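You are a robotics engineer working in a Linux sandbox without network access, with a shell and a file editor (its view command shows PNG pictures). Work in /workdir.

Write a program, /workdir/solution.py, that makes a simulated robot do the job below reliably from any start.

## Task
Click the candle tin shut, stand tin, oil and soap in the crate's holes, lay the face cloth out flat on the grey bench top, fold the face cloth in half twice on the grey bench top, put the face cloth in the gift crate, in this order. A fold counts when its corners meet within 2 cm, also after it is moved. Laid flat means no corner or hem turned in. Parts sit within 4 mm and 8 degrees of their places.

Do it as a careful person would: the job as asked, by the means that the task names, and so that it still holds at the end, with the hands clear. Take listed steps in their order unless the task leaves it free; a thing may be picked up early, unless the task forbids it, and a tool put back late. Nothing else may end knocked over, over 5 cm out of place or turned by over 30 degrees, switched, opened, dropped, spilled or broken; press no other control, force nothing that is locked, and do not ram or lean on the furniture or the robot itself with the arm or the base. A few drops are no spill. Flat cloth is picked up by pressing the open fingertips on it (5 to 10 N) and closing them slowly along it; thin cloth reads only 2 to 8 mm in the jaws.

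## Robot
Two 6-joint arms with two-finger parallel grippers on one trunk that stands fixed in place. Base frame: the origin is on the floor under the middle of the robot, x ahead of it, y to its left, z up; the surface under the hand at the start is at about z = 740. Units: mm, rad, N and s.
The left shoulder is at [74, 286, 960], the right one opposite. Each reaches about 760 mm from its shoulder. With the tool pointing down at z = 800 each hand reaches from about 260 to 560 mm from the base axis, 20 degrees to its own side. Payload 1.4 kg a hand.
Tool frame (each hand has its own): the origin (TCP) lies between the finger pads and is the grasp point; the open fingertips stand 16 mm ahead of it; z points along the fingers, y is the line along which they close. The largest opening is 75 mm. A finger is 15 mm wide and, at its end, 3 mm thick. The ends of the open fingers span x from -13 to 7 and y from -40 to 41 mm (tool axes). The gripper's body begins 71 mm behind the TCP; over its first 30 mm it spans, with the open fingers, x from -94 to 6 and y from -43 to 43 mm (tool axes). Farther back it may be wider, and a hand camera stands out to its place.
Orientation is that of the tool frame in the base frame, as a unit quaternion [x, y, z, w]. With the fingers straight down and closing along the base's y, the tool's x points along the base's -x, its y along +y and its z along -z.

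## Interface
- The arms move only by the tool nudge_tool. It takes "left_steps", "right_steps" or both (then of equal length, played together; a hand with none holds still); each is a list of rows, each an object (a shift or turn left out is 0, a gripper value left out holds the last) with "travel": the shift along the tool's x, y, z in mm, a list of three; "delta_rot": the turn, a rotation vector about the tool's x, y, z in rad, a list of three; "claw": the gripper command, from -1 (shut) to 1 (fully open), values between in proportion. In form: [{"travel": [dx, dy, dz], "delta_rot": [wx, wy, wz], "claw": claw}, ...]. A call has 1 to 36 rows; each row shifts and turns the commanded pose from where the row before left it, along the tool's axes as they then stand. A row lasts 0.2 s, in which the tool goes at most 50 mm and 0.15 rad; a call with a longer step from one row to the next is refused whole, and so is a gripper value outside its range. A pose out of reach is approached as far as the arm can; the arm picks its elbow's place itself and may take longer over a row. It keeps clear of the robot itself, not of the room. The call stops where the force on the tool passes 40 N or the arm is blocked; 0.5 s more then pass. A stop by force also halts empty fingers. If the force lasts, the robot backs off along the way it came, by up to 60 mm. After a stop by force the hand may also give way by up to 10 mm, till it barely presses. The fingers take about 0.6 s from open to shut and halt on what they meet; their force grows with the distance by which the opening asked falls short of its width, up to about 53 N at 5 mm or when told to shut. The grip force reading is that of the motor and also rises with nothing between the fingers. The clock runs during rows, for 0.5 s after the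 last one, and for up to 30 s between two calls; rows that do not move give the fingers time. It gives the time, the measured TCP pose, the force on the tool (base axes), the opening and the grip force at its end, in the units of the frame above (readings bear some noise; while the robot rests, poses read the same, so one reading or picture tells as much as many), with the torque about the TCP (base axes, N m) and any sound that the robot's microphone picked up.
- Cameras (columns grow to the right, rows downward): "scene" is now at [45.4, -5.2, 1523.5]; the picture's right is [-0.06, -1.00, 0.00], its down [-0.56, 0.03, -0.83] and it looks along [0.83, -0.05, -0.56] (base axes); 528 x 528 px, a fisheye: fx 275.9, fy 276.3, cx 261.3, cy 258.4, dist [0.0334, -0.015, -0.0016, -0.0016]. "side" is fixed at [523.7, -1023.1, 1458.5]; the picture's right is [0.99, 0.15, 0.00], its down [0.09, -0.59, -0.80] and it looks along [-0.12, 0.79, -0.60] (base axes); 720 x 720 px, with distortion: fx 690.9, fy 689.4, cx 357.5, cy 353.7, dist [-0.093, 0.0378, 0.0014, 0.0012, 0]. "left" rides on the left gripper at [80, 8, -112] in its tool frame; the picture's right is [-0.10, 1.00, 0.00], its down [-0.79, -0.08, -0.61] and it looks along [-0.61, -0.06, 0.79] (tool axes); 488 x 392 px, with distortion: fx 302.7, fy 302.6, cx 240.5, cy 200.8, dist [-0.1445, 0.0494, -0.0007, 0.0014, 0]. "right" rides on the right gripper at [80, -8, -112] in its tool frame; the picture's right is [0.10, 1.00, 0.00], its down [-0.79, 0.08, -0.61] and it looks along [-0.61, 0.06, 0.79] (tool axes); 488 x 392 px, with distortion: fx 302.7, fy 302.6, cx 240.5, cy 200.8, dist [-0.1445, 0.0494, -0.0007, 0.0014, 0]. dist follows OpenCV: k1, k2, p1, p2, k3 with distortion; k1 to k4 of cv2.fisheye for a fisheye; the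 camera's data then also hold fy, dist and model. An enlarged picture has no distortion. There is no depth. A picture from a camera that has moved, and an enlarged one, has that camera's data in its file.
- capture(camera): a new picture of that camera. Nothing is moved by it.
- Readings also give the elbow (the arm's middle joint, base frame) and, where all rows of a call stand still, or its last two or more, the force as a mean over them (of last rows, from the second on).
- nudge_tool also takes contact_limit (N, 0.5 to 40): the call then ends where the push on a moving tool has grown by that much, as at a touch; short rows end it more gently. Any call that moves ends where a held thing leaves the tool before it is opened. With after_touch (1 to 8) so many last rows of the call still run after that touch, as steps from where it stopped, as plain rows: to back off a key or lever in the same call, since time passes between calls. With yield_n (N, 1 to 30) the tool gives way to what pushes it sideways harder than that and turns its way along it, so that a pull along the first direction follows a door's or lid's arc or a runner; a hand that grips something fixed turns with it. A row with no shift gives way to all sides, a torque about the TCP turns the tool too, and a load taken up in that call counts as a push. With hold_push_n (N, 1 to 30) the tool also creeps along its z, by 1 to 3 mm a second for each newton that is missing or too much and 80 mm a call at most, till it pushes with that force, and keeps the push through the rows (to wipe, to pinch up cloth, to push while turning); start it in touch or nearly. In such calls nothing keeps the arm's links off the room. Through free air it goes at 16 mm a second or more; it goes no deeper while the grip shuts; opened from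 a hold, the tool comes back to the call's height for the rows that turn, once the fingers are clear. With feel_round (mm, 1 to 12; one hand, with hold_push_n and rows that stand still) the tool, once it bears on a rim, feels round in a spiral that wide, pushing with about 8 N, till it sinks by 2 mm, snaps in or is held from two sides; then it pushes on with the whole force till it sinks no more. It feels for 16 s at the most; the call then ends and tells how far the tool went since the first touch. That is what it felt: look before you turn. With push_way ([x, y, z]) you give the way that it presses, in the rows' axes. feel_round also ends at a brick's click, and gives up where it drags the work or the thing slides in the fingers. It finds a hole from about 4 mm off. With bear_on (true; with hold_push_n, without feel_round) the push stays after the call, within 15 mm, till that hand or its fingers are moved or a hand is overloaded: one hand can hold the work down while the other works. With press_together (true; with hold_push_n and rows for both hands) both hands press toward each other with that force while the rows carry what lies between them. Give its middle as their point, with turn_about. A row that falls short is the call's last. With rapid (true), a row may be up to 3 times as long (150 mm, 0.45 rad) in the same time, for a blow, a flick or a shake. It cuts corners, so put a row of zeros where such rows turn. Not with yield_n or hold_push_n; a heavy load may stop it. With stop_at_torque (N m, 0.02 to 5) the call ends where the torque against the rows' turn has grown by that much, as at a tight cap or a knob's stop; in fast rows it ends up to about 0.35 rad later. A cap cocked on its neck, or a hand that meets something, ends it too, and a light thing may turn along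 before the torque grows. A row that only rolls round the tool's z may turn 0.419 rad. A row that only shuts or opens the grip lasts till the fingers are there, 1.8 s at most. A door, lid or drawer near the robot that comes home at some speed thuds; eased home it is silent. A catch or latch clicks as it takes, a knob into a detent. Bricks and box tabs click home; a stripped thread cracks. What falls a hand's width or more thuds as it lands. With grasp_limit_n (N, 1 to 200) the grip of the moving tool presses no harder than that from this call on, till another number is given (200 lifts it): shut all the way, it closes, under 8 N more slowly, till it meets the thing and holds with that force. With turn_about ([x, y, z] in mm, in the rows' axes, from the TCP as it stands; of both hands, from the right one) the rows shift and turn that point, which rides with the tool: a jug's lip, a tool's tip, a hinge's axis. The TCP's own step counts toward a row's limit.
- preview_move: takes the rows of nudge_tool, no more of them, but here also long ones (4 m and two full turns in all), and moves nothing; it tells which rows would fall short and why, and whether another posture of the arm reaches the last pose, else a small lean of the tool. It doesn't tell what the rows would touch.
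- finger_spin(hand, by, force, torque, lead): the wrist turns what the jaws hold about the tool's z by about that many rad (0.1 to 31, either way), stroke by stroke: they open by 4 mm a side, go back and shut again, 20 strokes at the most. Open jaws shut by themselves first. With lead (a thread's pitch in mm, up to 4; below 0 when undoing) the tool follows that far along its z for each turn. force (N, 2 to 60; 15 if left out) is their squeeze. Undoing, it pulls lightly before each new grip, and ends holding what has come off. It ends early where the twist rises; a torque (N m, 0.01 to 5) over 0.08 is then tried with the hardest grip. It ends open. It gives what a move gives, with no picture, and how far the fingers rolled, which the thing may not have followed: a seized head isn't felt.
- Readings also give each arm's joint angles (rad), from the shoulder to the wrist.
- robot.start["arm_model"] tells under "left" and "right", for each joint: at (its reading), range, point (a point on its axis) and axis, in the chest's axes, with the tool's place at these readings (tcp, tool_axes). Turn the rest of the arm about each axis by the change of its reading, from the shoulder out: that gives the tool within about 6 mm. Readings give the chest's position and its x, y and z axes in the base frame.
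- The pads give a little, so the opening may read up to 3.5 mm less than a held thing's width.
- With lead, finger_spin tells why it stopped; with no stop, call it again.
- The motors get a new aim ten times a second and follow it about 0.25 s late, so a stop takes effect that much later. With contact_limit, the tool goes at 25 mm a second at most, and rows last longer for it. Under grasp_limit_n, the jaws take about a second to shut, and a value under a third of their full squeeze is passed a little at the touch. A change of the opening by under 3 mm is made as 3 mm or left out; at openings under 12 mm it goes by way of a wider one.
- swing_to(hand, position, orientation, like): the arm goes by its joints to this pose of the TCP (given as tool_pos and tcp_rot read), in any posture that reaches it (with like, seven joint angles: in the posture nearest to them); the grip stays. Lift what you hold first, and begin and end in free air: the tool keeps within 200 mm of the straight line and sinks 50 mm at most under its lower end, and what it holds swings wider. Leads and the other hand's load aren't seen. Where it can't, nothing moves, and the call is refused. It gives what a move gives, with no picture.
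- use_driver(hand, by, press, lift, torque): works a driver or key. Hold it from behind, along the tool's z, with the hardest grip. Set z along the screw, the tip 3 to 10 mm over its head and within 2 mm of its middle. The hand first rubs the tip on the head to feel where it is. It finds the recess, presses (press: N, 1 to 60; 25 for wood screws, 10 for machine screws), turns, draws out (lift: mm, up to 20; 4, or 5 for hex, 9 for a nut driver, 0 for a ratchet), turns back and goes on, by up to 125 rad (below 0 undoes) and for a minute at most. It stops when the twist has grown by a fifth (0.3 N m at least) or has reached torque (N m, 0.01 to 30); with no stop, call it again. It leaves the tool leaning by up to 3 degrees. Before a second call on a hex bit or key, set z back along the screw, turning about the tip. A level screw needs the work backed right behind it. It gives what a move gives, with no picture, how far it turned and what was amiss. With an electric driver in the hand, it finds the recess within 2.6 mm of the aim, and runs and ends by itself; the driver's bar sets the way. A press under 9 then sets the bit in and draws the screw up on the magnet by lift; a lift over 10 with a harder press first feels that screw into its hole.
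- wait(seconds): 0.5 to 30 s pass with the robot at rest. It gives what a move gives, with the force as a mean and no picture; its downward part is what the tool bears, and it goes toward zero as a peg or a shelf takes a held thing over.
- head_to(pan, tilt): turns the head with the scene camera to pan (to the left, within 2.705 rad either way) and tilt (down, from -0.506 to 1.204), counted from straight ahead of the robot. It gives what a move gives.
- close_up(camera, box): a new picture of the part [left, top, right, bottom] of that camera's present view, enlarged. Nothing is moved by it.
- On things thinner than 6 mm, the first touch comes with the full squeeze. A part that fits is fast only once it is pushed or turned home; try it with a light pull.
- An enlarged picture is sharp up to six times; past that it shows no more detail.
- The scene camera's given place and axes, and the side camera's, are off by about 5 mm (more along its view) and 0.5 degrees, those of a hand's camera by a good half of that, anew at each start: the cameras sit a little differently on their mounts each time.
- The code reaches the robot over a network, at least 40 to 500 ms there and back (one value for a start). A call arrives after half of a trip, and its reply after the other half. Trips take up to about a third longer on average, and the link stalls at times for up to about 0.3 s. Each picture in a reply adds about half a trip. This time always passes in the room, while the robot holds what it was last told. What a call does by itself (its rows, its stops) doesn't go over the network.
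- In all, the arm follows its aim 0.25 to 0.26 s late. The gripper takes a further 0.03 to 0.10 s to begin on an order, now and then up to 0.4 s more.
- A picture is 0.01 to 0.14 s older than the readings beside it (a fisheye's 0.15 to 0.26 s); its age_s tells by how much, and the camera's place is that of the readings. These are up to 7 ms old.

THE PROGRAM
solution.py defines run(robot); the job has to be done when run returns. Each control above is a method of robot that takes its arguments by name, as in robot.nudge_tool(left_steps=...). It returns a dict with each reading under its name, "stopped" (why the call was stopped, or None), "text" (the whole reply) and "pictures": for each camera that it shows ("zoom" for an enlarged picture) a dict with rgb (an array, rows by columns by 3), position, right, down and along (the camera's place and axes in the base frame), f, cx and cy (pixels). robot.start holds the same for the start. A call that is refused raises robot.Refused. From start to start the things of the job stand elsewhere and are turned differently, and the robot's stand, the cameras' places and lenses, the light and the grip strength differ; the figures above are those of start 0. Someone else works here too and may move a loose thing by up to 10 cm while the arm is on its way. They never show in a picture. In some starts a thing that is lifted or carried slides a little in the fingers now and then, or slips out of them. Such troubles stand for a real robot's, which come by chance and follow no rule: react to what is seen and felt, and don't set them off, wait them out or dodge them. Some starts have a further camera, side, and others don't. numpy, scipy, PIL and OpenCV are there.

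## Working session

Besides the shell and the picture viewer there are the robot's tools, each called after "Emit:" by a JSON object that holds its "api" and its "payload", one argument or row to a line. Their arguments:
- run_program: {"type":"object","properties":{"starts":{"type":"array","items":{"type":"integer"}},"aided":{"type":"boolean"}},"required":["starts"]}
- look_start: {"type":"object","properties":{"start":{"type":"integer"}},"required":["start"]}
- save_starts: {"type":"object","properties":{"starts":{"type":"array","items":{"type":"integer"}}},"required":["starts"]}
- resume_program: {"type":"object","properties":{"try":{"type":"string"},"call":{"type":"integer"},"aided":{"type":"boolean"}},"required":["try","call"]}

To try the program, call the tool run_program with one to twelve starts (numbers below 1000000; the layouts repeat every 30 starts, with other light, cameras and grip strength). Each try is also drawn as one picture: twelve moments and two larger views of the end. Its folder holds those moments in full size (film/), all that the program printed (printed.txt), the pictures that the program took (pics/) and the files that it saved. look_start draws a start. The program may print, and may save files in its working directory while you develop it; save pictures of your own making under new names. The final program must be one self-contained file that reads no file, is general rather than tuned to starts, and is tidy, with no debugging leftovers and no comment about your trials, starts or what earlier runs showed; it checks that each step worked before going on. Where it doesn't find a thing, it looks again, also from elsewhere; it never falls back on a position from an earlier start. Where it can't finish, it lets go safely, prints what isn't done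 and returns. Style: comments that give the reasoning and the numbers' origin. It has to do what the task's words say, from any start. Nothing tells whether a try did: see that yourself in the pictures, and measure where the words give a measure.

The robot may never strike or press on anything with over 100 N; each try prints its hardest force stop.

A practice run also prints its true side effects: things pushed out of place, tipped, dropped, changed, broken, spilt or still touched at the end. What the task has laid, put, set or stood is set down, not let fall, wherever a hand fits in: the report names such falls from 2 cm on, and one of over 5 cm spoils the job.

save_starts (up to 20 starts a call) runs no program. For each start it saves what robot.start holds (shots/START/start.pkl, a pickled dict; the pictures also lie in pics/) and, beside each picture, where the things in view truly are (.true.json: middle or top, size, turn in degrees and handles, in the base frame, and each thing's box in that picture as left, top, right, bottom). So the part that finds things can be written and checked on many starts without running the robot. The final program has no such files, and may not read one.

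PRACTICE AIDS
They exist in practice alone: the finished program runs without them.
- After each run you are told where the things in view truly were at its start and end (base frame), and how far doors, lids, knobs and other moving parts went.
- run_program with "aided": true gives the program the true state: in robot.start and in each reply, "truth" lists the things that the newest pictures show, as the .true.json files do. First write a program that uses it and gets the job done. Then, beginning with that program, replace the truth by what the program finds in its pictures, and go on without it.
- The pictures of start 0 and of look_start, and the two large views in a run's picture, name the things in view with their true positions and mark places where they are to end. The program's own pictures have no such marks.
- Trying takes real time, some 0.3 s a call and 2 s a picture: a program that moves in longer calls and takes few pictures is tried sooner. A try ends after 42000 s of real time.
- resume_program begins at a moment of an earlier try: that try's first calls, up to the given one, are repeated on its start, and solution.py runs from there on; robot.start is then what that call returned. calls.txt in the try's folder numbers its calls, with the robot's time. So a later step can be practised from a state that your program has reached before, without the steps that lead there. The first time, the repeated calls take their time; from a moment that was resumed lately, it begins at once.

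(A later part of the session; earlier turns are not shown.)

```bash
cd /workdir && cat src/30_robot.py
```

```text
# --------------------------------------------------------------- the robot
ROW_TRAVEL, ROW_TURN, CALL_ROWS = 44.0, 0.135, 36       # a little under a row's limits
CLEARANCE = 22.0                                        # kept from everything on the way


def slight(x):
    """The pose made of a small shift x[:3] and turn x[3:]."""
    return pose(x[..., :3], rotmat(x[..., 3:]))


def slightness(T):
    return np.concatenate([T[..., :3, 3], rotvec(T[..., :3, :3])], -1)


def between(A, B, n):
    """n poses in a straight line from A (left out) to B."""
    s = np.arange(1, n + 1)[:, None] / n
    return pose(A[:3, 3] + s * (B - A)[:3, 3], A[:3, :3] @ rotmat(s * rotvec(A[:3, :3].T @ B[:3, :3])))


def rows_needed(A, B, step):
    return np.maximum(norm((B - A)[..., :3, 3]) / step,
                      norm(rotvec(np.swapaxes(A[..., :3, :3], -1, -2) @ B[..., :3, :3])) / ROW_TURN)


def claw_for(opening):
    return float(np.clip(2 * opening / WIDE_OPEN - 1, -1, 1))


class Arm:
    """What an arm's motors read and where it truly is. The two differ by `errors`: an offset of
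    each joint (6), a shift of the arm's foot (3) and a shift and turn of its camera (6)."""

    def __init__(self, name, side, start):
        self.name, self.side, self.errors = name, side, np.zeros(15)
        self.note(start)
        self.lens = start["pictures"][name]
        self.given_mount = inv(self.read) @ camera_pose(self.lens)
        self.held, self.grip = None, None       # a thing in the fingers, and its pose in the tool frame

    def note(self, reply):
        self.read = pose(reply[self.name + "_tool_pos"], Rotation.from_quat(reply[self.name + "_tcp_rot"]).as_matrix())
        self.opening, self.force = reply[self.name + "_grip_width"], np.array(reply[self.name + "_force"])

    def true(self, read, errors):
        return shifted(forward(self.side, inverse(self.side, read) + errors[:6])[-1], errors[6:9])

    def joints(self, T):
        """The readings at which the TCP is truly at T."""
        return inverse(self.side, shifted(T, -self.errors[6:9])) - self.errors[:6]

    def at_joints(self, q):
        return shifted(forward(self.side, q + self.errors[:6])[-1], self.errors[6:9])

    @property
    def T(self):
        return self.true(self.read, self.errors)

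    @property
    def mount(self):
        return self.given_mount @ slight(self.errors[9:])

    @property
    def rest(self):
        """Beside the robot, where the arm hides nothing from the head camera."""
        way = 1.4 * self.side
        return pose(arm_base(self.side) + at_height(200 * heading(way), 40), tool(way, 0.1))

    def slack(self, T):
        """How far (rad) the joints stay from their stops at T; below zero it is out of reach."""
        q = self.joints(T)
        return np.minimum(q - JOINT_RANGE[:, 0], JOINT_RANGE[:, 1] - q).min(-1)

    def hand(self, opening=None):
        """Spheres that cover the hand and what it holds, in the tool frame."""
        spheres = hand_spheres(self.side, self.opening if opening is None else opening)
        return np.vstack([spheres, moved_spheres(self.grip, self.held.spheres())]) if self.held else spheres

    def links(self, T):
        return link_spheres(self.side, shifted(T, -self.errors[6:9])) + np.r_[self.errors[6:9], 0]

    def body(self, T, opening=None):
        return np.concatenate([self.links(T), moved_spheres(T, self.hand(opening))], -2)


class Rig:
    """The robot, and what it knows of the room: the bench, and the places of the things on it."""

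    def __init__(self, robot):
        self.robot = robot
        self.arms = [Arm("left", 1, robot.start), Arm("right", -1, robot.start)]
        self.head_error, self.head_picture = np.zeros(6), None
        self.bench, self.places, self.cloth = None, {}, []
        self.lid_on, self.tin_shut, self.heard = False, False, ""
        self.crate_home = None                  # where the crate stood before it was slid
        self.time, self.truth, self.start = 0.0, robot.start.get("truth"), robot.start  #D
        DEBUG["rig"] = self  #D

    def other(self, arm):
        return self.arms[arm is self.arms[0]]

    def note(self, reply):
        for arm in self.arms:
            arm.note(reply)
        self.heard += str(reply.get("heard", ""))
        self.time, self.reply, self.truth = reply["time_s"], reply, reply.get("truth")  #D
        return reply

    # Pictures

    def picture(self, camera, box=None):
        if box is None:
            reply = self.robot.capture(camera=camera)
        else:
            reply = self.robot.close_up(camera=camera, box=[float(b) for b in box])
        self.truth = reply.get("truth")  #D
        return reply["pictures"][camera if box is None else "zoom"]

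    def head_view(self, picture):
        return View(picture, camera_pose(picture) @ slight(self.head_error), self.bench)

    def overview(self):
        self.head_picture = self.picture("scene")
        return self.head_view(self.head_picture)

    def close_view(self, point, half):
        """The head camera's enlarged picture of `half` mm all round a point."""
        return self.head_view(self.picture("scene", self.head_view(self.head_picture).box(point, half)))

    def hand_view(self, arm, box=None):
        picture = self.picture(arm.name, box)
        arm.read = camera_pose(picture) @ inv(arm.given_mount)
        return View(picture, arm.T @ arm.mount, self.bench, [apply(arm.T, h) for h in hand_hulls(arm.opening)])

    def hand_close_view(self, arm, point, half):
        """A hand camera's enlarged picture of `half` mm all round a point."""
        return self.hand_view(arm, View(arm.lens, arm.T @ arm.mount).box(point, half))

    # Room

    def furniture(self):
        x, y = BENCH
        return [solid(self.bench, (-x, x), (-y, y), (-60, 0)), self.wall()]

    def wall(self):
        """It stands right behind the bench."""
        return solid(self.bench, (BENCH[0], 900), (-2000, 2000), (-700, 900))

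    def things(self, but=()):
        return [s for thing, T in self.places.items() if thing not in but for s in thing.solids(T)]

    def room(self, arm, T, opening=None, beside=None, solids=None):
        """The least gap that an arm, with its TCP at T, keeps from the room (or the given solids),
        the robot's body and the other arm (whose TCP is at `beside`)."""
        body, other = arm.body(T, opening), self.other(arm)
        solids = self.furniture() + self.things() + self.cloth if solids is None else solids
        gaps = [gap(body, solids), gap(body[..., 4:, :], OWN_BODY), gap_between(body[..., :3, :], body[..., 12:, :]),
                apart(arm, T, other, other.T if beside is None else beside, opening)]
        return np.min(gaps, 0)

    # Motion

    def play(self, tracks, claws=None, **options):
        """Takes each hand through its true poses, one a row. Tells whether the robot stopped early."""
        steps = {}
        for arm, track in tracks.items():
            aims = np.concatenate([arm.read[None], forward(arm.side, arm.joints(np.asarray(track)))[-1]])
            moves = inv(aims[:-1]) @ aims[1:]
            steps[arm.name + "_steps"] = rows = [
                {"travel": m[:3, 3].tolist(), "delta_rot": rotvec(m[:3, :3]).tolist()} for m in moves]
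            for row, claw in zip(rows, [] if claws is None else claws):
                if claw is not None:
                    row["claw"] = float(claw)
        for first in range(0, len(rows), CALL_ROWS):
            reply = self.note(self.robot.nudge_tool(
                **{key: value[first:first + CALL_ROWS] for key, value in steps.items()}, **options))
            short = [key for key in reply if "out of reach" in key]
            if reply["stopped"] or short:
                log("   stop:", (reply["stopped"] or "")[:90], short, apart(self.arms[0], self.arms[0].T, self.arms[1], self.arms[1].T))  #D
                return True
        return False

    def move(self, goals, step=ROW_TRAVEL, opening=None, rest=0, **options):
        """Takes each hand in straight lines through its goal or list of goals, `step` mm a row,
        and lets it rest for so many rows. Tells whether the robot stopped early."""
        ways = {arm: np.concatenate([arm.T[None], np.reshape(goal, (-1, 4, 4))]) for arm, goal in goals.items()}
        counts = np.ceil(np.max([rows_needed(w[:-1], w[1:], step) for w in ways.values()], 0) + 1e-6).astype(int)
        tracks = {arm: np.concatenate([between(A, B, n) for A, B, n in zip(w, w[1:], counts)] + [w[-1:]] * rest)
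                  for arm, w in ways.items()}
        return self.play(tracks, [None if opening is None else claw_for(opening)], **options)

    def still(self, arms, claws, **options):
        """Rows that only work the fingers, or push."""
        rows = [{} if claw is None else {"claw": float(claw)} for claw in claws]
        return self.note(self.robot.nudge_tool(**{arm.name + "_steps": rows for arm in arms}, **options))

    def route(self, arm, start, goal, opening, beside):
        """Joint angles that lead to a goal, clear of everything; the shortest of straight, raised
        and random ways, or None. Near its ends a way may be as tight as they are."""
        ends = np.array([start, goal])
        low, high = JOINT_RANGE.T
        q0, q1 = arm.joints(ends)
        rng = np.random.default_rng(0)

        def raised(T, up):
            return np.clip(arm.joints(shifted(T, UP * up)), low + 0.05, high - 0.05)

        ways = [[q0, raised(start, a), raised(goal, b), q1] for a in (0, 40, 90, 150) for b in (0, 40, 90, 150)]
        for _ in range(80):
            a, b = raised(start, rng.uniform(0, 90)), raised(goal, rng.uniform(0, 90))
            via = a + (b - a) * rng.uniform(0.2, 0.8) + rng.normal(0, 0.3, 6) - (0, 0.3, 0, 0, 0, 0)
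            ways.append([q0, a, np.clip(via, low + 0.05, high - 0.05), b, q1])
        tight = np.minimum(self.room(arm, ends, opening, beside), CLEARANCE) - 2
        fallback, shortfall = None, CLEARANCE / 2
        for way in sorted(ways, key=lambda w: norm(np.diff(w, axis=0) * (3, 3, 2, 1, 1, 1)).sum()):
            fine = np.vstack([np.linspace(a, b, int(abs(b - a).max() / 0.02) + 2) for a, b in zip(way, way[1:])])
            T = arm.at_joints(fine[::2])
            wanted = (tight[:, None] + 0.3 * norm(T[:, :3, 3] - ends[:, None, :3, 3])).min(0)
            room = self.room(arm, T, opening, beside)
            short = (np.minimum(wanted, CLEARANCE) - room).max()
            if short <= 0:
                return fine
            if short < shortfall and room.min() >= min(tight.min(), CLEARANCE / 2):
                fallback, shortfall = fine, short
        return fallback

    def timed(self, arm, q, rows=0, step=ROW_TRAVEL):
        """One pose a row along joint angles, over at least so many rows."""
        T = arm.at_joints(q)
        gone = np.r_[0, np.cumsum(rows_needed(T[:-1], T[1:], step) + 1e-9)]
        at = np.linspace(0, gone[-1], max(rows, int(gone[-1]) + 1) + 1)[1:]
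        return arm.at_joints(np.stack([np.interp(at, gone, column) for column in q.T], -1))

    def together(self, goals, opening, step):
        """Tracks on which both hands go to their goals at once, or None."""
        ways = {arm: self.route(arm, arm.T, T, opening, self.other(arm).rest) for arm, T in goals.items()}
        if any(q is None for q in ways.values()):
            return None
        rows = max(len(self.timed(arm, q, 0, step)) for arm, q in ways.items())
        (a, A), (b, B) = tracks = [(arm, self.timed(arm, q, rows, step)) for arm, q in ways.items()]
        gaps = apart(a, np.r_[a.T[None], A], b, np.r_[b.T[None], B], opening)
        return [dict(tracks)] if gaps.min() > min(CLEARANCE, gaps[0] - 3, gaps[-1] - 3) else None

    def in_turn(self, legs, opening, step):
        """Tracks for a list of (arm, goal), one after the other, or None."""
        at, batches = {arm: arm.T for arm in self.arms}, []
        for arm, goal in legs:
            other = self.other(arm)
            if apart(arm, goal, other, at[other], opening) < 3:
                return None
            q = self.route(arm, at[arm], goal, opening, at[other])
            if q is None:
                return None
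            at[arm] = goal
            batches.append({arm: self.timed(arm, q, 0, step)})
        return batches

    def travel(self, goals, opening=None, step=ROW_TRAVEL):
        """Takes hands to their goals through free air: together where they keep apart, else in
        turn, and with a hand that is in the way sent to its rest first."""
        goals = {arm: T for arm, T in goals.items() if rows_needed(arm.T, T, step) > 0.3 or opening is not None}
        if not goals:
            return
        width = max([arm.opening for arm in goals] + [opening or 0])
        orders = [list(legs) for legs in permutations(goals.items())]
        orders += [[(self.other(legs[0][0]), self.other(legs[0][0]).rest)] + legs for legs in orders]
        batches = self.together(goals, width, step) if len(goals) == 2 else None
        for legs in orders:
            batches = batches or self.in_turn(legs, width, step)
        if not batches:
            raise Trouble("no clear way for the arms")
        for tracks in batches:
            if self.play(tracks, [claw_for(opening)] if opening is not None and set(tracks) <= set(goals) else None):
                raise Trouble("an arm was stopped on its way")

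    def park(self, *arms):
        self.travel({arm: arm.rest for arm in arms or self.arms})


def apart(a, A, b, B, opening=None):
    """The gap between two arms with their TCPs at A and B. Their links count as 25 mm thicker,
    since the robot itself halts arms that come near each other."""
    def body(arm, T, hand):
        return np.concatenate([arm.links(T) + (0, 0, 0, 12.5), moved_spheres(T, hand)], -2)

    shape = np.broadcast_shapes(A.shape, B.shape)
    A, B = (np.broadcast_to(T, shape).reshape(-1, 4, 4) for T in (A, B))
    rough = np.array([(-15, 0, -35, 95), (-50, 0, -100, 75), (65, 0, -118, 48)])
    gaps = gap_between(body(a, A, rough), body(b, B, rough))
    for i in np.nonzero(gaps < CLEARANCE)[0]:
        gaps[i] = gap_between(body(a, A[i], a.hand(opening)), body(b, B[i], b.hand(opening)))
    return gaps.reshape(shape[:-2])
```

```bash
cd /workdir && cat src/55_cloth_sight.py && cat src/80_job.py
```

```text
# -------------------------------------------------------- seeing the cloth
CLOTH = 296.0                       # the length of its side, measured lying flat
LAYER = 6.0                         # how much each layer adds to a stack's height

# A corner of the outline: its place, the directions of the two edges that leave it (the cloth lies
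# anticlockwise of the first), their angle, how much it looks like a real one, and where it is on the rim.
Corner = namedtuple("Corner", "xy first second angle merit index")


def fitted_line(points):
    centre = points.mean(0)
    return centre, np.linalg.svd(points - centre, full_matrices=False)[2][0]


def crossing(a, b):
    return a[0] + a[1] * cross2(b[0] - a[0], b[1]) / (cross2(a[1], b[1]) + 1e-9)


def cloth_mask(view):
    """The cloth's pixels; they end where its colour has fallen to half."""
    pink = view.mask("pink") & view.over_bench(120)
    found, labels = blobs(cv2.morphologyEx(pink.astype(np.uint8), cv2.MORPH_OPEN, np.ones((3, 3))))
    if not found or found[0][0] < 60:
        raise Trouble("the cloth is not to be seen")
    pink, strength = labels == found[0][2], view.tones[1]
    nearby = cv2.dilate(np.minimum(strength, np.median(strength[pink])) * pink, np.ones((5, 5)))
    found, labels = blobs(pink & (strength > 0.5 * nearby))
    return labels == found[0][2]


def border(mask):
    """The smoothed outline of a mask's largest part."""
    contours = cv2.findContours(mask.astype(np.uint8), cv2.RETR_EXTERNAL, cv2.CHAIN_APPROX_NONE)[0]
    return gaussian_filter1d(max(contours, key=len)[:, 0].astype(float), 1.5, axis=0, mode="wrap")


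class Outline:
    """The cloth in plan, for a stack of so many layers. `rim` runs anticlockwise round it, a point
    every 2 mm. Its foot lies where the picture's outline, cast on its bottom and on its top, overlaps."""

    def __init__(self, view, layers=1, floor=TABLE):
        self.view, self.mask = view, cloth_mask(view)
        contour = border(self.mask)
        self.whole = view.within(contour, 2).all()
        casts = [view.on_level(contour, floor + z)[:, :2] for z in (1, layers * LAYER - 1)]
        low = casts[0].min(0) - 5
        shape = np.ceil(np.minimum(casts[0].max(0) + 5 - low, 1000) * 2).astype(int)[::-1]
        foot, top = [cv2.fillPoly(np.zeros(shape, np.uint8), [np.int32((cast - low) * 16)], 1, shift=3) for cast in casts]
        rim = border(foot & top) / 2 + low
        twice = cross2(rim, np.roll(rim, -1, 0))
        self.area = abs(twice.sum()) / 2
        self.centre = twice @ (rim + np.roll(rim, -1, 0)) / (3 * twice.sum())
        self.rim = along_loop(rim if twice.sum() > 0 else rim[::-1], 2.0)[0]

    def solids(self):
        """Boxes round five slices of it: a low skirt each, and a core as high as a loose heap."""
        _, size, yaw = cv2.minAreaRect(self.rim.astype(np.float32))
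        frame = standing(self.centre, np.radians(yaw + 90 * (size[1] > size[0])))
        x, y, _ = apply(inv(frame), at_height(self.rim, TABLE)).T
        cuts, boxes = np.linspace(x.min(), x.max(), 6), []
        for low, high in zip(cuts, cuts[1:]):
            across = y[(x >= low - 1) & (x <= high + 1)]
            boxes.append(solid(frame, (low, high), (across.min(), across.max()), (0, 16)))
            if np.ptp(across) > 36:
                boxes.append(solid(frame, np.clip((low, high), cuts[0] + 15, cuts[-1] - 15),
                                   (across.min() + 15, across.max() - 15), (0, 45)))
        return boxes

    def along(self, first, last):
        return self.rim[np.arange(first, last + 1) % len(self.rim)]

    @cached_property
    def relief(self):
        """How fast the shade changes within the cloth (a share per mm); zero where it lies flat."""
        scale = self.view.scale(at_height(self.centre, TABLE))
        inner = (depth_in(self.mask) > 3 * scale).astype(np.float32)
        shade = np.log(self.view.tones[2] + 0.05)
        shade = cv2.GaussianBlur(shade * inner, (0, 0), 2 * scale) / (cv2.GaussianBlur(inner, (0, 0), 2 * scale) + 1e-6)
        return np.hypot(*np.gradient(shade)) * scale * (depth_in(self.mask) > 5 * scale)

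    def roughness(self, xy, radius):
        around = xy + np.concatenate([ring(r, 0, n=24)[:, :2] for r in np.arange(3, radius, 3)])
        return np.percentile(self.view.sample(self.relief, self.view.pixels(at_height(around, TABLE + LAYER))), 95)

    @cached_property
    def corners(self):
        """A real corner is pointed, has straight edges, and mostly lies flat; a fold's end is round."""
        ahead, behind = np.roll(self.rim, -11, 0) - self.rim, np.roll(self.rim, 11, 0) - self.rim
        bend = wrap(bearing(ahead) - bearing(-behind))
        peaks = (bend > 0.6) & (bend >= np.max([np.roll(bend, k) for k in range(-10, 11)], 0))
        found = []
        for i in np.nonzero(peaks)[0]:
            sides = [self.along(i + 4, i + 20), self.along(i - 20, i - 4)[::-1]]
            lines = [fitted_line(side) for side in sides]
            first, second = [way * np.sign(way @ (side[-1] - side[0])) for (_, way), side in zip(lines, sides)]
            angle, apex = (bearing(second) - bearing(first)) % (2 * np.pi), crossing(*lines)
            near = self.along(i - 6, i + 6)
            point = near[np.argmin(near @ unit(first + second))]
            blunt = norm(apex - point) * np.sin(angle / 2)
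            wavy = max(cross2(side - centre, way).std() for side, (centre, way) in zip(sides, lines))
            rough = self.roughness(point + 30 * unit(first + second), 28)
            merit = norm(point - self.centre) / 60 - blunt / 3 - wavy / 2 - min(rough / 0.03, 1) - 4 * max(angle - 1.7, 0)
            found.append(Corner(point + 1.5 * unit(apex - point), first, second, angle, merit, i))
            DEBUG.setdefault("feat", {})[i] = (blunt, wavy, rough)  #D
        return found

    @cached_property
    def quad(self):
        """Where on the rim its four outermost corners are, anticlockwise."""
        yaw = np.radians(cv2.minAreaRect(self.rim.astype(np.float32))[2])
        return np.argmax(heading(yaw + np.pi / 4 + np.arange(4) * np.pi / 2) @ self.rim.T, 1)

    def edge(self, first, last):
        """The rim between two of its points."""
        return self.along(first, first + (last - first) % len(self.rim))

    @cached_property
    def edges(self):
        return [self.edge(a, b) for a, b in zip(self.quad, np.roll(self.quad, -1))]

    @cached_property
    def sides(self):
        return np.array([norm(edge[-1] - edge[0]) for edge in self.edges])

    def lies_flat(self, slack=14):
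        """A corner or hem turned in, or a pleat, would shorten a side or cost area."""
        points = self.rim[self.quad]
        square = [any(norm(c.xy - p) < 8 and abs(c.angle - np.pi / 2) < 0.3 for c in self.corners) for p in points]
        return (self.whole and all(square) and self.area > 0.96 * CLOTH ** 2 and self.sides.min() > CLOTH - slack
                and abs(norm(points[0] - points[2]) - norm(points[1] - points[3])) < 2 * slack)


def look_at_cloth(rig, layers=1, floor=TABLE):
    """The cloth's outline, with both arms out of the way."""
    rig.park()
    rig.note(rig.robot.wait(seconds=0.5))
    rough = Outline(rig.overview())
    low, high = rough.rim.min(0), rough.rim.max(0)
    outline = Outline(rig.close_view(at_height((low + high) / 2, TABLE), norm(rough.rim - (low + high) / 2).max() + 45),
                      layers, floor)
    rig.cloth = outline.solids()
    show_cloth(rig, outline)  #D
    return outline


def lying_corner(view, guess, ahead, aside, top=LAYER):
    """Where a corner that lies on the bench is, within 25 mm of a guess. `ahead` and `aside` point out
    of the cloth across its two edges, and `top` is its thickness. A hidden edge stays as guessed."""
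    mask, corner, steps = cloth_mask(view), np.array(guess, float), np.arange(-25, 25, 0.5)
    for out, along in ((ahead, aside), (aside, ahead)) * 2:
        # An edge that faces the camera shows its foot against the bench, one that faces away its top.
        z = TABLE + (1.0 if (view.eye[:2] - corner) @ out > 0 else top)
        across = corner - np.arange(6, 34, 3)[:, None, None] * along + steps[:, None] * out
        pixels = view.pixels(at_height(across, z))
        cloth = view.sample(mask, pixels) > 0.5
        bench = (view.sample(view.screened, pixels) == 0) & view.within(pixels) & ~cloth
        ends = [np.nonzero(row)[0][-1] for row in cloth if row.any()]
        ends = [k for k, row in zip(ends, bench[cloth.any(1)]) if row[k + 1:k + 7].sum() == 6]
        if len(ends) >= 3:
            corner += out * np.median(steps[ends[:5]])
    return corner


# ------------------------------------------------------------------ the job

def loose_things(rig):
    return [OIL, SOAP] + ([TIN] if rig.lid_on else [OPEN_TIN, LID])


def clear_cloth(rig, rng):
    """Carries the cloth away from the crate and the small things, lifting it straight up from them."""
    outline = look_at_cloth(rig)
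    try:
        home = apply(flat_sites(rig)[0][0], (135, 0, 0))[:2]
    except Trouble:
        home = apply(rig.bench, (0, 250, 0))[:2]
    corners = sorted(outline.corners, key=lambda c: rng.normal(0, 0.3) - c.merit)[:5]
    for clearance, corner in product((80, 45, 22), corners):
        carry = plan_corner_lay(rig, corner, home, 0.0, clearance)
        if carry:
            log_carry(carry)  #D
            return carry.run((0, 14, 0))
    raise Trouble("the cloth cannot be moved out of the way")


def cover_tin(rig):
    """Puts the lid on the tin; or first brings the one that is the harder to reach nearer."""
    places = {LID: rig.places[LID], OPEN_TIN: shifted(rig.places[OPEN_TIN], UP * LID_SEAT)}
    plan = plan_transfer(rig, LID, [places[OPEN_TIN]], most_tilt=0.45)
    if plan and plan.cost < 0.75:
        return carry_to(rig, LID, plan, put_lid_on)
    aloft = {thing: shifted(T, UP * 80) for thing, T in places.items()}
    plans = {LID: plan_transfer(rig, LID, [aloft[LID]]),
             OPEN_TIN: plan_transfer(rig, LID, [places[OPEN_TIN]], start=aloft[OPEN_TIN])}
    easy, hard = sorted(places, key=lambda thing: plans[thing].cost if plans[thing] else np.inf)
    move_thing(rig, hard, at_height([350, np.clip(places[easy][1, 3], -300, 300)], 0))


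def stand_in_hole(rig, thing):
    """Puts a thing in its hole; or first nearer to the hand that reaches the hole; or slides the
    crate so that its holes come within reach. Tilted by more than 31 degrees, a hand's camera is
    too low to see a hole well."""
    seat = seat_of(rig, thing)
    side = min((1, -1), key=lambda side: norm(seat[:3, 3] - arm_base(side)))
    handy = arm_base(side) + 330 * unit(seat[:3, 3] - arm_base(side))
    start = standing(handy, bearing(handy - arm_base(side)), TABLE + 100)
    holes = [HOLES[other.name] for other in (TIN, OIL, SOAP) if not is_seated(rig, other)]
    for tilt in (0.55, 0.65, 1.0):
        plan, fresh = [plan_transfer(rig, thing, [seat], start=T, most_tilt=tilt) for T in (None, start)]
        if plan and (not fresh or plan.cost < fresh.cost + 0.6):
            return carry_to(rig, thing, plan, insert)
        if fresh:
            return move_thing(rig, thing, handy)
        goals = nearby_crates(rig)
        costs = beyond_reach(goals, holes, 560) / 25
        if beyond_reach(rig.places[CRATE], holes, 560) > 20 and plan_drag(rig, goals, costs):
            return slide_crate(rig, goals, costs)
    raise NoWay(f"no hand can stand the {thing.name} in its hole")


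def fill_crate(rig, rng):
    """Shuts the tin and stands the three things in their holes. Each round looks afresh and does
    the next thing that is needed, so whatever went wrong or was moved is simply done again."""
    last = None
    for _ in range(24):
        try:
            missing = look_round(rig, loose_things(rig))
            todo = [thing for thing in (TIN, OIL, SOAP) if not is_seated(rig, thing)]
            if not todo:
                return
            if missing or isinstance(last, NoWay):
                last = None
                clear_cloth(rig, rng)
            elif not rig.lid_on:
                cover_tin(rig)
            elif not rig.tin_shut:
                press_lid(rig)
            else:
                stand_in_hole(rig, todo[0])
        except Trouble as trouble:
            log("trouble", trouble)  #D
            last = trouble
        budget()  #D
    raise last or Trouble("the things are not all in their holes")
```

```bash
cd /workdir && cat src/60_cloth_moves.py
```

```text
# ------------------------------------------------------ carrying the cloth
# Most work on the cloth is one kind of move: pinch it, lift it, and draw it down onto a site.
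# The pinches ride in a frame whose x points from them to the cloth's body.

# Its place in that frame, at the start and once the cloth hangs, the hand's possible orientations
# in it (each with a cost), and the opening to begin with: 30 mm gathers one layer, 60 mm all.
Pinch = namedtuple("Pinch", "at spread grips opening")
Hold = namedtuple("Hold", "pinch R")
HOVER = 75.0
GRIPPED = 1.2                       # empty jaws read under 1 mm, cloth 2 mm or more
RELEASE = 30.0                      # an opening that frees four layers
QUARTER = np.pi / 2


def closing_along(line, cost=0.0):
    return [(tool(line + QUARTER), cost), (tool(line - QUARTER), cost)]


def fingertips(T):
    return T[..., :3, 3] + FINGERTIP * T[..., :3, 2]


def reaching(arm, tips, R, free=1.0, swing=0.0, step=0.04):
    """Poses with the fingertips at `tips`, swung outward from the orientation R as the reach needs
    (else by `swing`), and their cost, which is infinite out of reach. Unless `free`, the jaws stay level."""
    hinge, jaws = at_height(heading(bearing(tips - arm_base(arm.side)) - np.pi / 2), 0), R[..., 1]
    level = jaws * (jaws * hinge).sum(-1, keepdims=True)
    swings = np.arange(-0.32, 1.3, step)
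    R = rotmat(unit(level + np.asarray(free)[..., None] * (hinge - level))[..., None, :] * swings[:, None]) @ R[..., None, :, :]
    T = pose(tips[..., None, :] - FINGERTIP * R[..., 2] + 6 * abs(R[..., 2:, 0]) * UP, R)      # the tip is 12 mm wide
    lowest = apply(T, [(100, 0, -105), (-94, 45, -56), (-94, -45, -56)])[..., 2].min(-1)     # camera and body
    cost = np.where((arm.slack(T) > 0.1) & (lowest > TABLE + 18), abs(swings - np.asarray(swing)[..., None]), np.inf)
    return np.take_along_axis(T, cost.argmin(-1)[..., None, None, None], -3)[..., 0, :, :], cost.min(-1)


def stations(frame, rows):
    """Poses from rows of x, height, yaw and the angle by which the fingers point towards +x."""
    x, height, yaw, over = np.array([tuple(row) + (0, 0)[:4 - len(row)] for row in rows], float).T
    return frame[..., None, :, :] @ pose(np.c_[x, 0 * x, height], turn(2, yaw) @ turn(1, -over))


def course(start, lift, site, lay):
    """Frames in small steps up from the start and down onto the site, and how many lead up to over the site."""
    keys = np.concatenate([stations(start, lift), stations(site, lay)])
    pieces = [between(A, B, int(rows_needed(A, B, 22)) + 1) for A, B in zip(keys, keys[1:])]
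    return np.concatenate(pieces), sum(map(len, pieces[:len(lift)]))


def holding(arm, frames, at, R, free=1.0, swing=0.0, step=0.04):
    """The poses and costs of a hand that rides in the frames."""
    tips = (frames @ np.concatenate([at_height(at, 0), np.ones(np.shape(at)[:-1] + (1,))], -1)[..., None])[..., :3, 0]
    swing = swing * np.minimum((tips[..., 2] - TABLE) / 250, 1)
    return reaching(arm, tips, frames[..., :3, :3] @ R, free, swing, step)


def downward(arms):
    """Straight down in the tools' axes, as a way to push. Two hands share one."""
    return unit(-sum(arm.T[2, :3] for arm in arms)).tolist()


def closing(arms):
    """Gripper commands that shut the fingers slowly, by 5 mm a row."""
    return [claw_for(w) for w in np.r_[np.arange(max(arm.opening for arm in arms) - 5, 8, -5), 0]]


def free_sites(rig, footprint, run, count=900, clearance=22):
    """Frames on the bench in which the points of `footprint` lie on it, clear of its edges, of
    the things and of the robot's shoulder plate, which would hide them. `run` are points that the
    hanging cloth passes."""
    rng, n = np.random.default_rng(2), 40000
    sites = rig.bench @ pose(at_height(rng.uniform(-BENCH, BENCH, (n, 2)), 0), turn(2, rng.uniform(-np.pi, np.pi, n)))
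    sites = sites[np.min([norm(sites[:, :2, 3] - arm_base(side)[:2]) for side in (1, -1)], 0) < 720]
    for points, edge in ((footprint, 14), (run, -25)):
        sites = sites[(BENCH - abs(apply(inv(rig.bench) @ sites, at_height(points, 0))[..., :2])).min((1, 2)) > edge]
    for points, plate in ((footprint, 45), (run, 25)):
        spots = apply(sites, at_height(np.vstack([points, along_loop(np.array(points, float), 30)[0]]), 10))
        sites = sites[((distance(spots + 120 * UP, OWN_BODY) > plate)
                       & (distance(spots, [rig.wall()]) > 22) & (distance(spots, rig.things()) > clearance)).all(-1)]
    return sites[:count]


class Carry:
    """A planned move of the cloth: which hand holds where, and the poses that it goes through."""

    def __init__(self, rig, holds, start, lift, site, lay, swing=0.0):
        self.rig, self.holds, self.start, self.site = rig, holds, start, site
        self.frames, self.top = course(start, [(0, 8)] + lift, site, lay)
        progress = np.clip(np.arange(len(self.frames)) / self.top, 0, 1)[:, None]
        free = np.maximum.accumulate(np.clip((self.frames[:, 2, 3] - TABLE - 15) / 60, 0, 1))
        self.tracks, self.down, self.feasible = {}, {}, True
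        for arm, (pinch, R) in holds.items():
            at = pinch.at + progress ** 3 * np.subtract(pinch.spread, pinch.at)
            self.tracks[arm], cost = holding(arm, self.frames, at, R, free, swing)
            # Hands that lean towards each other come in from their own sides.
            at = pinch.at - np.outer([40, 15, 0], R[:2, 2])
            self.down[arm], reach = holding(arm, stations(start, [(0, HOVER), (0, 35), (0, 0)]), at, R,
                                            np.array([1, 0.3, 0]))
            self.feasible &= np.isfinite(cost.sum() + reach.sum())

    def clear(self):
        """Whether the arms keep clear of everything but the bench."""
        rig = self.rig
        ways = {arm: np.concatenate([self.down[arm], self.tracks[arm][::2], self.tracks[arm][-1:]]) for arm in self.holds}
        for arm, way in ways.items():
            other, solids = rig.other(arm), rig.things() + [rig.wall()]
            beside = ways.get(other, np.broadcast_to(other.rest, way.shape))
            for part, opening in ((slice(3), self.holds[arm].pinch.opening), (slice(3, None), 36.0)):
                if rig.room(arm, way[part], opening, beside[part], solids).min() < 7:
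                    return False
        return True

    def pinch(self):
        """Presses the open fingertips on the cloth and closes them along it, as the task says.
        A miss is tried again, a little wider and firmer."""
        rig, arms = self.rig, list(self.holds)
        for attempt in range(3):
            opening = min(self.holds[arms[0]].pinch.opening + 5 * attempt, WIDE_OPEN)
            push = dict(hold_push_n=(8 if opening < 50 else 9) + attempt)
            rig.move({arm: [self.down[arm][1], shifted(self.down[arm][2], UP * (5 + opening / 7))] for arm in arms},
                     16, opening)
            trace(rig, "down")  #D
            settle = 5
            for _ in range(4):      # cloth that slips under a fingertip may end the call early
                if not rig.still(arms, [None] * settle + closing(arms), push_way=downward(arms), **push)["stopped"]:
                    break
                settle = 0
            for arm in arms:  #D
                log("pinch", attempt, opening, arm.name, fmt(arm.T), "off", fingertips(arm.T) - fingertips(self.down[arm][2]), "w", arm.opening, arm.force)  #D
            arms = [arm for arm in arms if arm.opening < GRIPPED]
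            if not arms:
                return
            rig.move({arm: shifted(arm.T, UP * 15) for arm in arms}, 10)
        raise Trouble("the cloth could not be pinched")

    def follow(self, first, last):
        """Goes along a part of the tracks; after a stop, on from the nearest pose. Cloth that one
        hand loses early is put back, so that it keeps its shape."""
        for _ in range(4):
            stopped = self.rig.move({arm: track[first:last] for arm, track in self.tracks.items()}, 30)
            first += np.argmin(sum(norm(track[first:last, :3, 3] - arm.T[:3, 3]) for arm, track in self.tracks.items()))
            lost = [arm.opening < GRIPPED for arm in self.holds]
            if any(lost) and first < self.top:
                self.rig.move({arm: track[first::-1] for arm, track in self.tracks.items()}, 30)
            if all(lost) or any(lost) and first < self.top:
                raise Trouble("the cloth slipped out")
            if not stopped:
                return
        raise Trouble("the cloth could not be carried on")

    def let_go(self, drift=(0, 0, 0), opening=36.0):
        """Opens the fingers while they drift on, apart and up, which draws out what the pinches had gathered."""
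        rig, tracks = self.rig, {}
        for arm in self.holds:
            outward = unit(arm.T[:3, 3] - rig.other(arm).T[:3, 3]) * (1, 1, 0) * (len(self.holds) - 1)
            by = np.array(drift) @ [self.site[:3, 0], outward, UP] + UP * abs(arm.T[2, 1]) * opening / 2
            keys = [arm.T]
            for tips in fingertips(arm.T) + np.array([by, by + 20 * UP, by + HOVER * UP + 20 * outward]):
                T, cost = reaching(arm, tips, keys[-1][:3, :3])
                keys.append(shifted(T, tips - fingertips(T)) if cost < 0.35 else keys[-1])
            tracks[arm] = np.concatenate([between(A, B, n) for A, B, n in zip(keys, keys[1:], (6, 3, 4))])
        rig.play(tracks, [claw_for(w) for w in np.linspace(max(arm.opening for arm in tracks) + 5, opening, 5)])

    def run(self, drift=(0, 0, 0), opening=36.0, aim=lambda: None):
        self.rig.travel({arm: down[0] for arm, down in self.down.items()}, max(h.pinch.opening for h in self.holds.values()))
        try:
            self.pinch()
            trace(self.rig, "pinched")  #D
            self.follow(0, 5)       # a poor pinch fails on the first centimetres
            self.follow(5, len(self.frames))
            aim()
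            trace(self.rig, "laid")  #D
        finally:
            self.let_go(drift, opening)


def plan_carry(rig, start, pinches, lift, sites, costs, lay, swing=0.0):
    """The cheapest clear Carry, or None. `lift` is its way up from the frame `start`, `lay` its way
    down onto one of the sites, each of which has a cost of its own."""
    near, far = stations(start, [(0, 0), lift[-1]]), stations(sites, [lay[0], lay[-1]])
    plans = []
    for arms in permutations(rig.arms, len(pinches)):
        choices = []
        for arm, pinch in zip(arms, pinches):
            options = []
            for R, penalty in pinch.grips:
                first = holding(arm, near, pinch.at, R, np.array([0, 1]), swing)[1]
                if np.isfinite(first.sum()):
                    last = holding(arm, far, pinch.spread, R, 1.0, swing, 0.16)[1]
                    options.append((Hold(pinch, R), penalty + first[0] + last @ (0.3, 1)))
            choices.append(options)
        for chosen in product(*choices):
            total = costs + sum(cost for _, cost in chosen)
            if len(arms) == 2:      # the left hand stays on the left, or nearly
                left = np.sign(arms[0].side * pinches[0].at[1])
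                across = np.minimum(left * sites[:, 1, 1], left * start[1, 1])
                total = total + np.where(across < -0.35, np.inf, np.maximum(-across, 0))
            best = np.argsort(total)[:np.isfinite(total).sum()]
            plans += [(total[i], dict(zip(arms, [hold for hold, _ in chosen])), sites[i])
                      for i in best[[k * k for k in range(10) if k * k < len(best)]]]
    for total, holds, site in sorted(plans, key=lambda plan: plan[0])[:60]:
        carry = Carry(rig, holds, start, lift, site, lay, swing)
        if carry.feasible and carry.clear():
            carry.cost = total
            return carry


class Scoop(Carry):
    """A move of the folded cloth, held by its faces. A pinch from above rolls its layers against
    each other; here the hand leans far over and its lower finger slides under the edge instead."""

    def __init__(self, rig, arm, R, start, opening, lean, slide):
        self.rig, self.arm, self.R, self.start, self.opening = rig, arm, R, start, opening
        self.holds = {arm: None}
        self.gape = (opening / 2 + 3) * heading(lean)       # from the lower fingertip to midway between both
        self.way_in = self.riding(stations(start, [tuple(tip + self.gape) + (0, lean)
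                                                   for tip in np.array([(-30, 70), (-14, 6), (slide, 0)])]))
        self.shut = (slide + self.gape[0], self.gape[1], 0, lean)

    def riding(self, frames):
        T = frames @ pose(-FINGERTIP * self.R[:, 2], self.R)
        return shifted(T, 6 * abs(T[..., 2:3, 0]) * UP)      # the tip is 12 mm wide

    def lead(self, lift, site, lay):
        """Plans the way on from the grip."""
        self.frames, self.top = course(self.start, lift, site, lay)
        self.site, self.tracks = site, {self.arm: self.riding(self.frames)}
        return self

    def way_out(self, T):
        back = np.sign(0.1 - T[:3, 2] @ self.site[:3, 0]) * self.site[:3, 0]
        return shifted(T, np.array([0 * UP, 22 * back + 14 * UP, 40 * back + 60 * UP]))

    def ways(self):
        track = self.tracks[self.arm]
        return (self.way_in, self.opening), (track[::2], 8.0), (self.way_out(track[-1]), RELEASE)

    def slack(self):
        return min(self.arm.slack(way).min() for way, _ in self.ways())

    def clear(self):
        rig, arm = self.rig, self.arm
        for way, opening in self.ways():
            hand = arm.hand(opening)
            if (rig.room(arm, way, opening, rig.other(arm).rest, rig.things() + [rig.wall()]).min() < 3
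                    or gap(moved_spheres(way, hand[hand[:, 2] < -20]), rig.furniture()).min() < 3):
                return False
        return True

    def pinch(self):
        rig, arm = self.rig, self.arm
        rig.travel({arm: self.way_in[0]}, self.opening)
        rig.move({arm: self.way_in[1]}, 16)
        by = (self.way_in[2] - self.way_in[1])[:3, 3] * (1, 1, 0)
        track = np.concatenate([[arm.T] * 6, between(arm.T, shifted(arm.T, by), int(norm(by) / 4.5))])
        trace(rig, "down")  #D
        rig.play({arm: track}, hold_push_n=2.0, push_way=downward([arm]))
        trace(rig, "slid")  #D
        rig.still([arm], closing([arm]))
        if arm.opening < GRIPPED:
            raise Trouble("the cloth's edge could not be taken up")

    def let_go(self):
        """Opens the fingers and draws them out backward."""
        arm, way = self.arm, self.way_out(self.arm.T)
        track = np.concatenate([[arm.T] * 4] + [between(A, B, 4) for A, B in zip(way, way[1:])])
        self.rig.play({arm: track}, [claw_for(w) for w in np.linspace(min(arm.opening + 5, RELEASE), RELEASE, 4)])


def plan_scoop(rig, start, sites, lift, lay, opening, lean, slide):
    """The clear Scoop that keeps its joints the farthest from their stops, or None."""
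    plans = []
    for arm, way, tilt in product(rig.arms, (QUARTER, -QUARTER), (-0.2, 0, 0.25, 0.5, 0.75)):
        def scoop():
            return Scoop(rig, arm, tool(way, tilt), start, opening, lean, slide)
        if arm.slack(scoop().way_in).min() > 0.08:
            for site in sites:
                plan = scoop().lead([scoop().shut] + lift, site, lay)
                plan.cost = 0.3 * abs(tilt) - min(plan.slack(), 0.4)
                plans += [plan] * int(plan.slack() > 0.08)
    return next((plan for plan in sorted(plans, key=lambda plan: plan.cost) if plan.clear()), None)


def cheapest(plans):
    return min(filter(None, plans), key=lambda carry: carry.cost, default=None)


def stroke(rig, spot, by, level, push=2.5):
    """Slides the top layer, which lies `level` above the bench, with the tips of the shut fingers."""
    tips = at_height([spot, spot, spot + by, spot + by], TABLE + level + np.array([55, 3, 3, 55]))
    plans = []
    for arm, swerve in product(rig.arms, np.arange(-1.6, 1.7, 0.4)):
        way, cost = reaching(arm, tips, tool(bearing(tips[0] - arm_base(arm.side)) + swerve))
        if np.isfinite(cost.sum()) and rig.room(arm, way, 0.0, rig.other(arm).rest, rig.things() + [rig.wall()]).min() > 4:
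            plans.append((cost[1] + 0.1 * abs(swerve) + norm(arm.T[:3, 3] - tips[0]) / 3000, arm, way))
    if not plans:
        raise Trouble("no hand can stroke the cloth there")
    _, arm, way = min(plans, key=lambda plan: plan[0])
    rig.travel({arm: way[0]}, 0.0)
    rig.move({arm: way[1]}, 16)
    end = shifted(arm.T, at_height(by, 0))
    track = np.concatenate([[arm.T] * 4, between(arm.T, end, int(norm(by) / 4) + 2), [end]])
    rig.play({arm: track}, hold_push_n=push, push_way=downward([arm]))
    log("stroke", arm.name, "by", by, "went", fingertips(arm.T) - tips[1], arm.force)  #D
    rig.move({arm: [shifted(arm.T, UP * 15), way[3]]}, 15)
```

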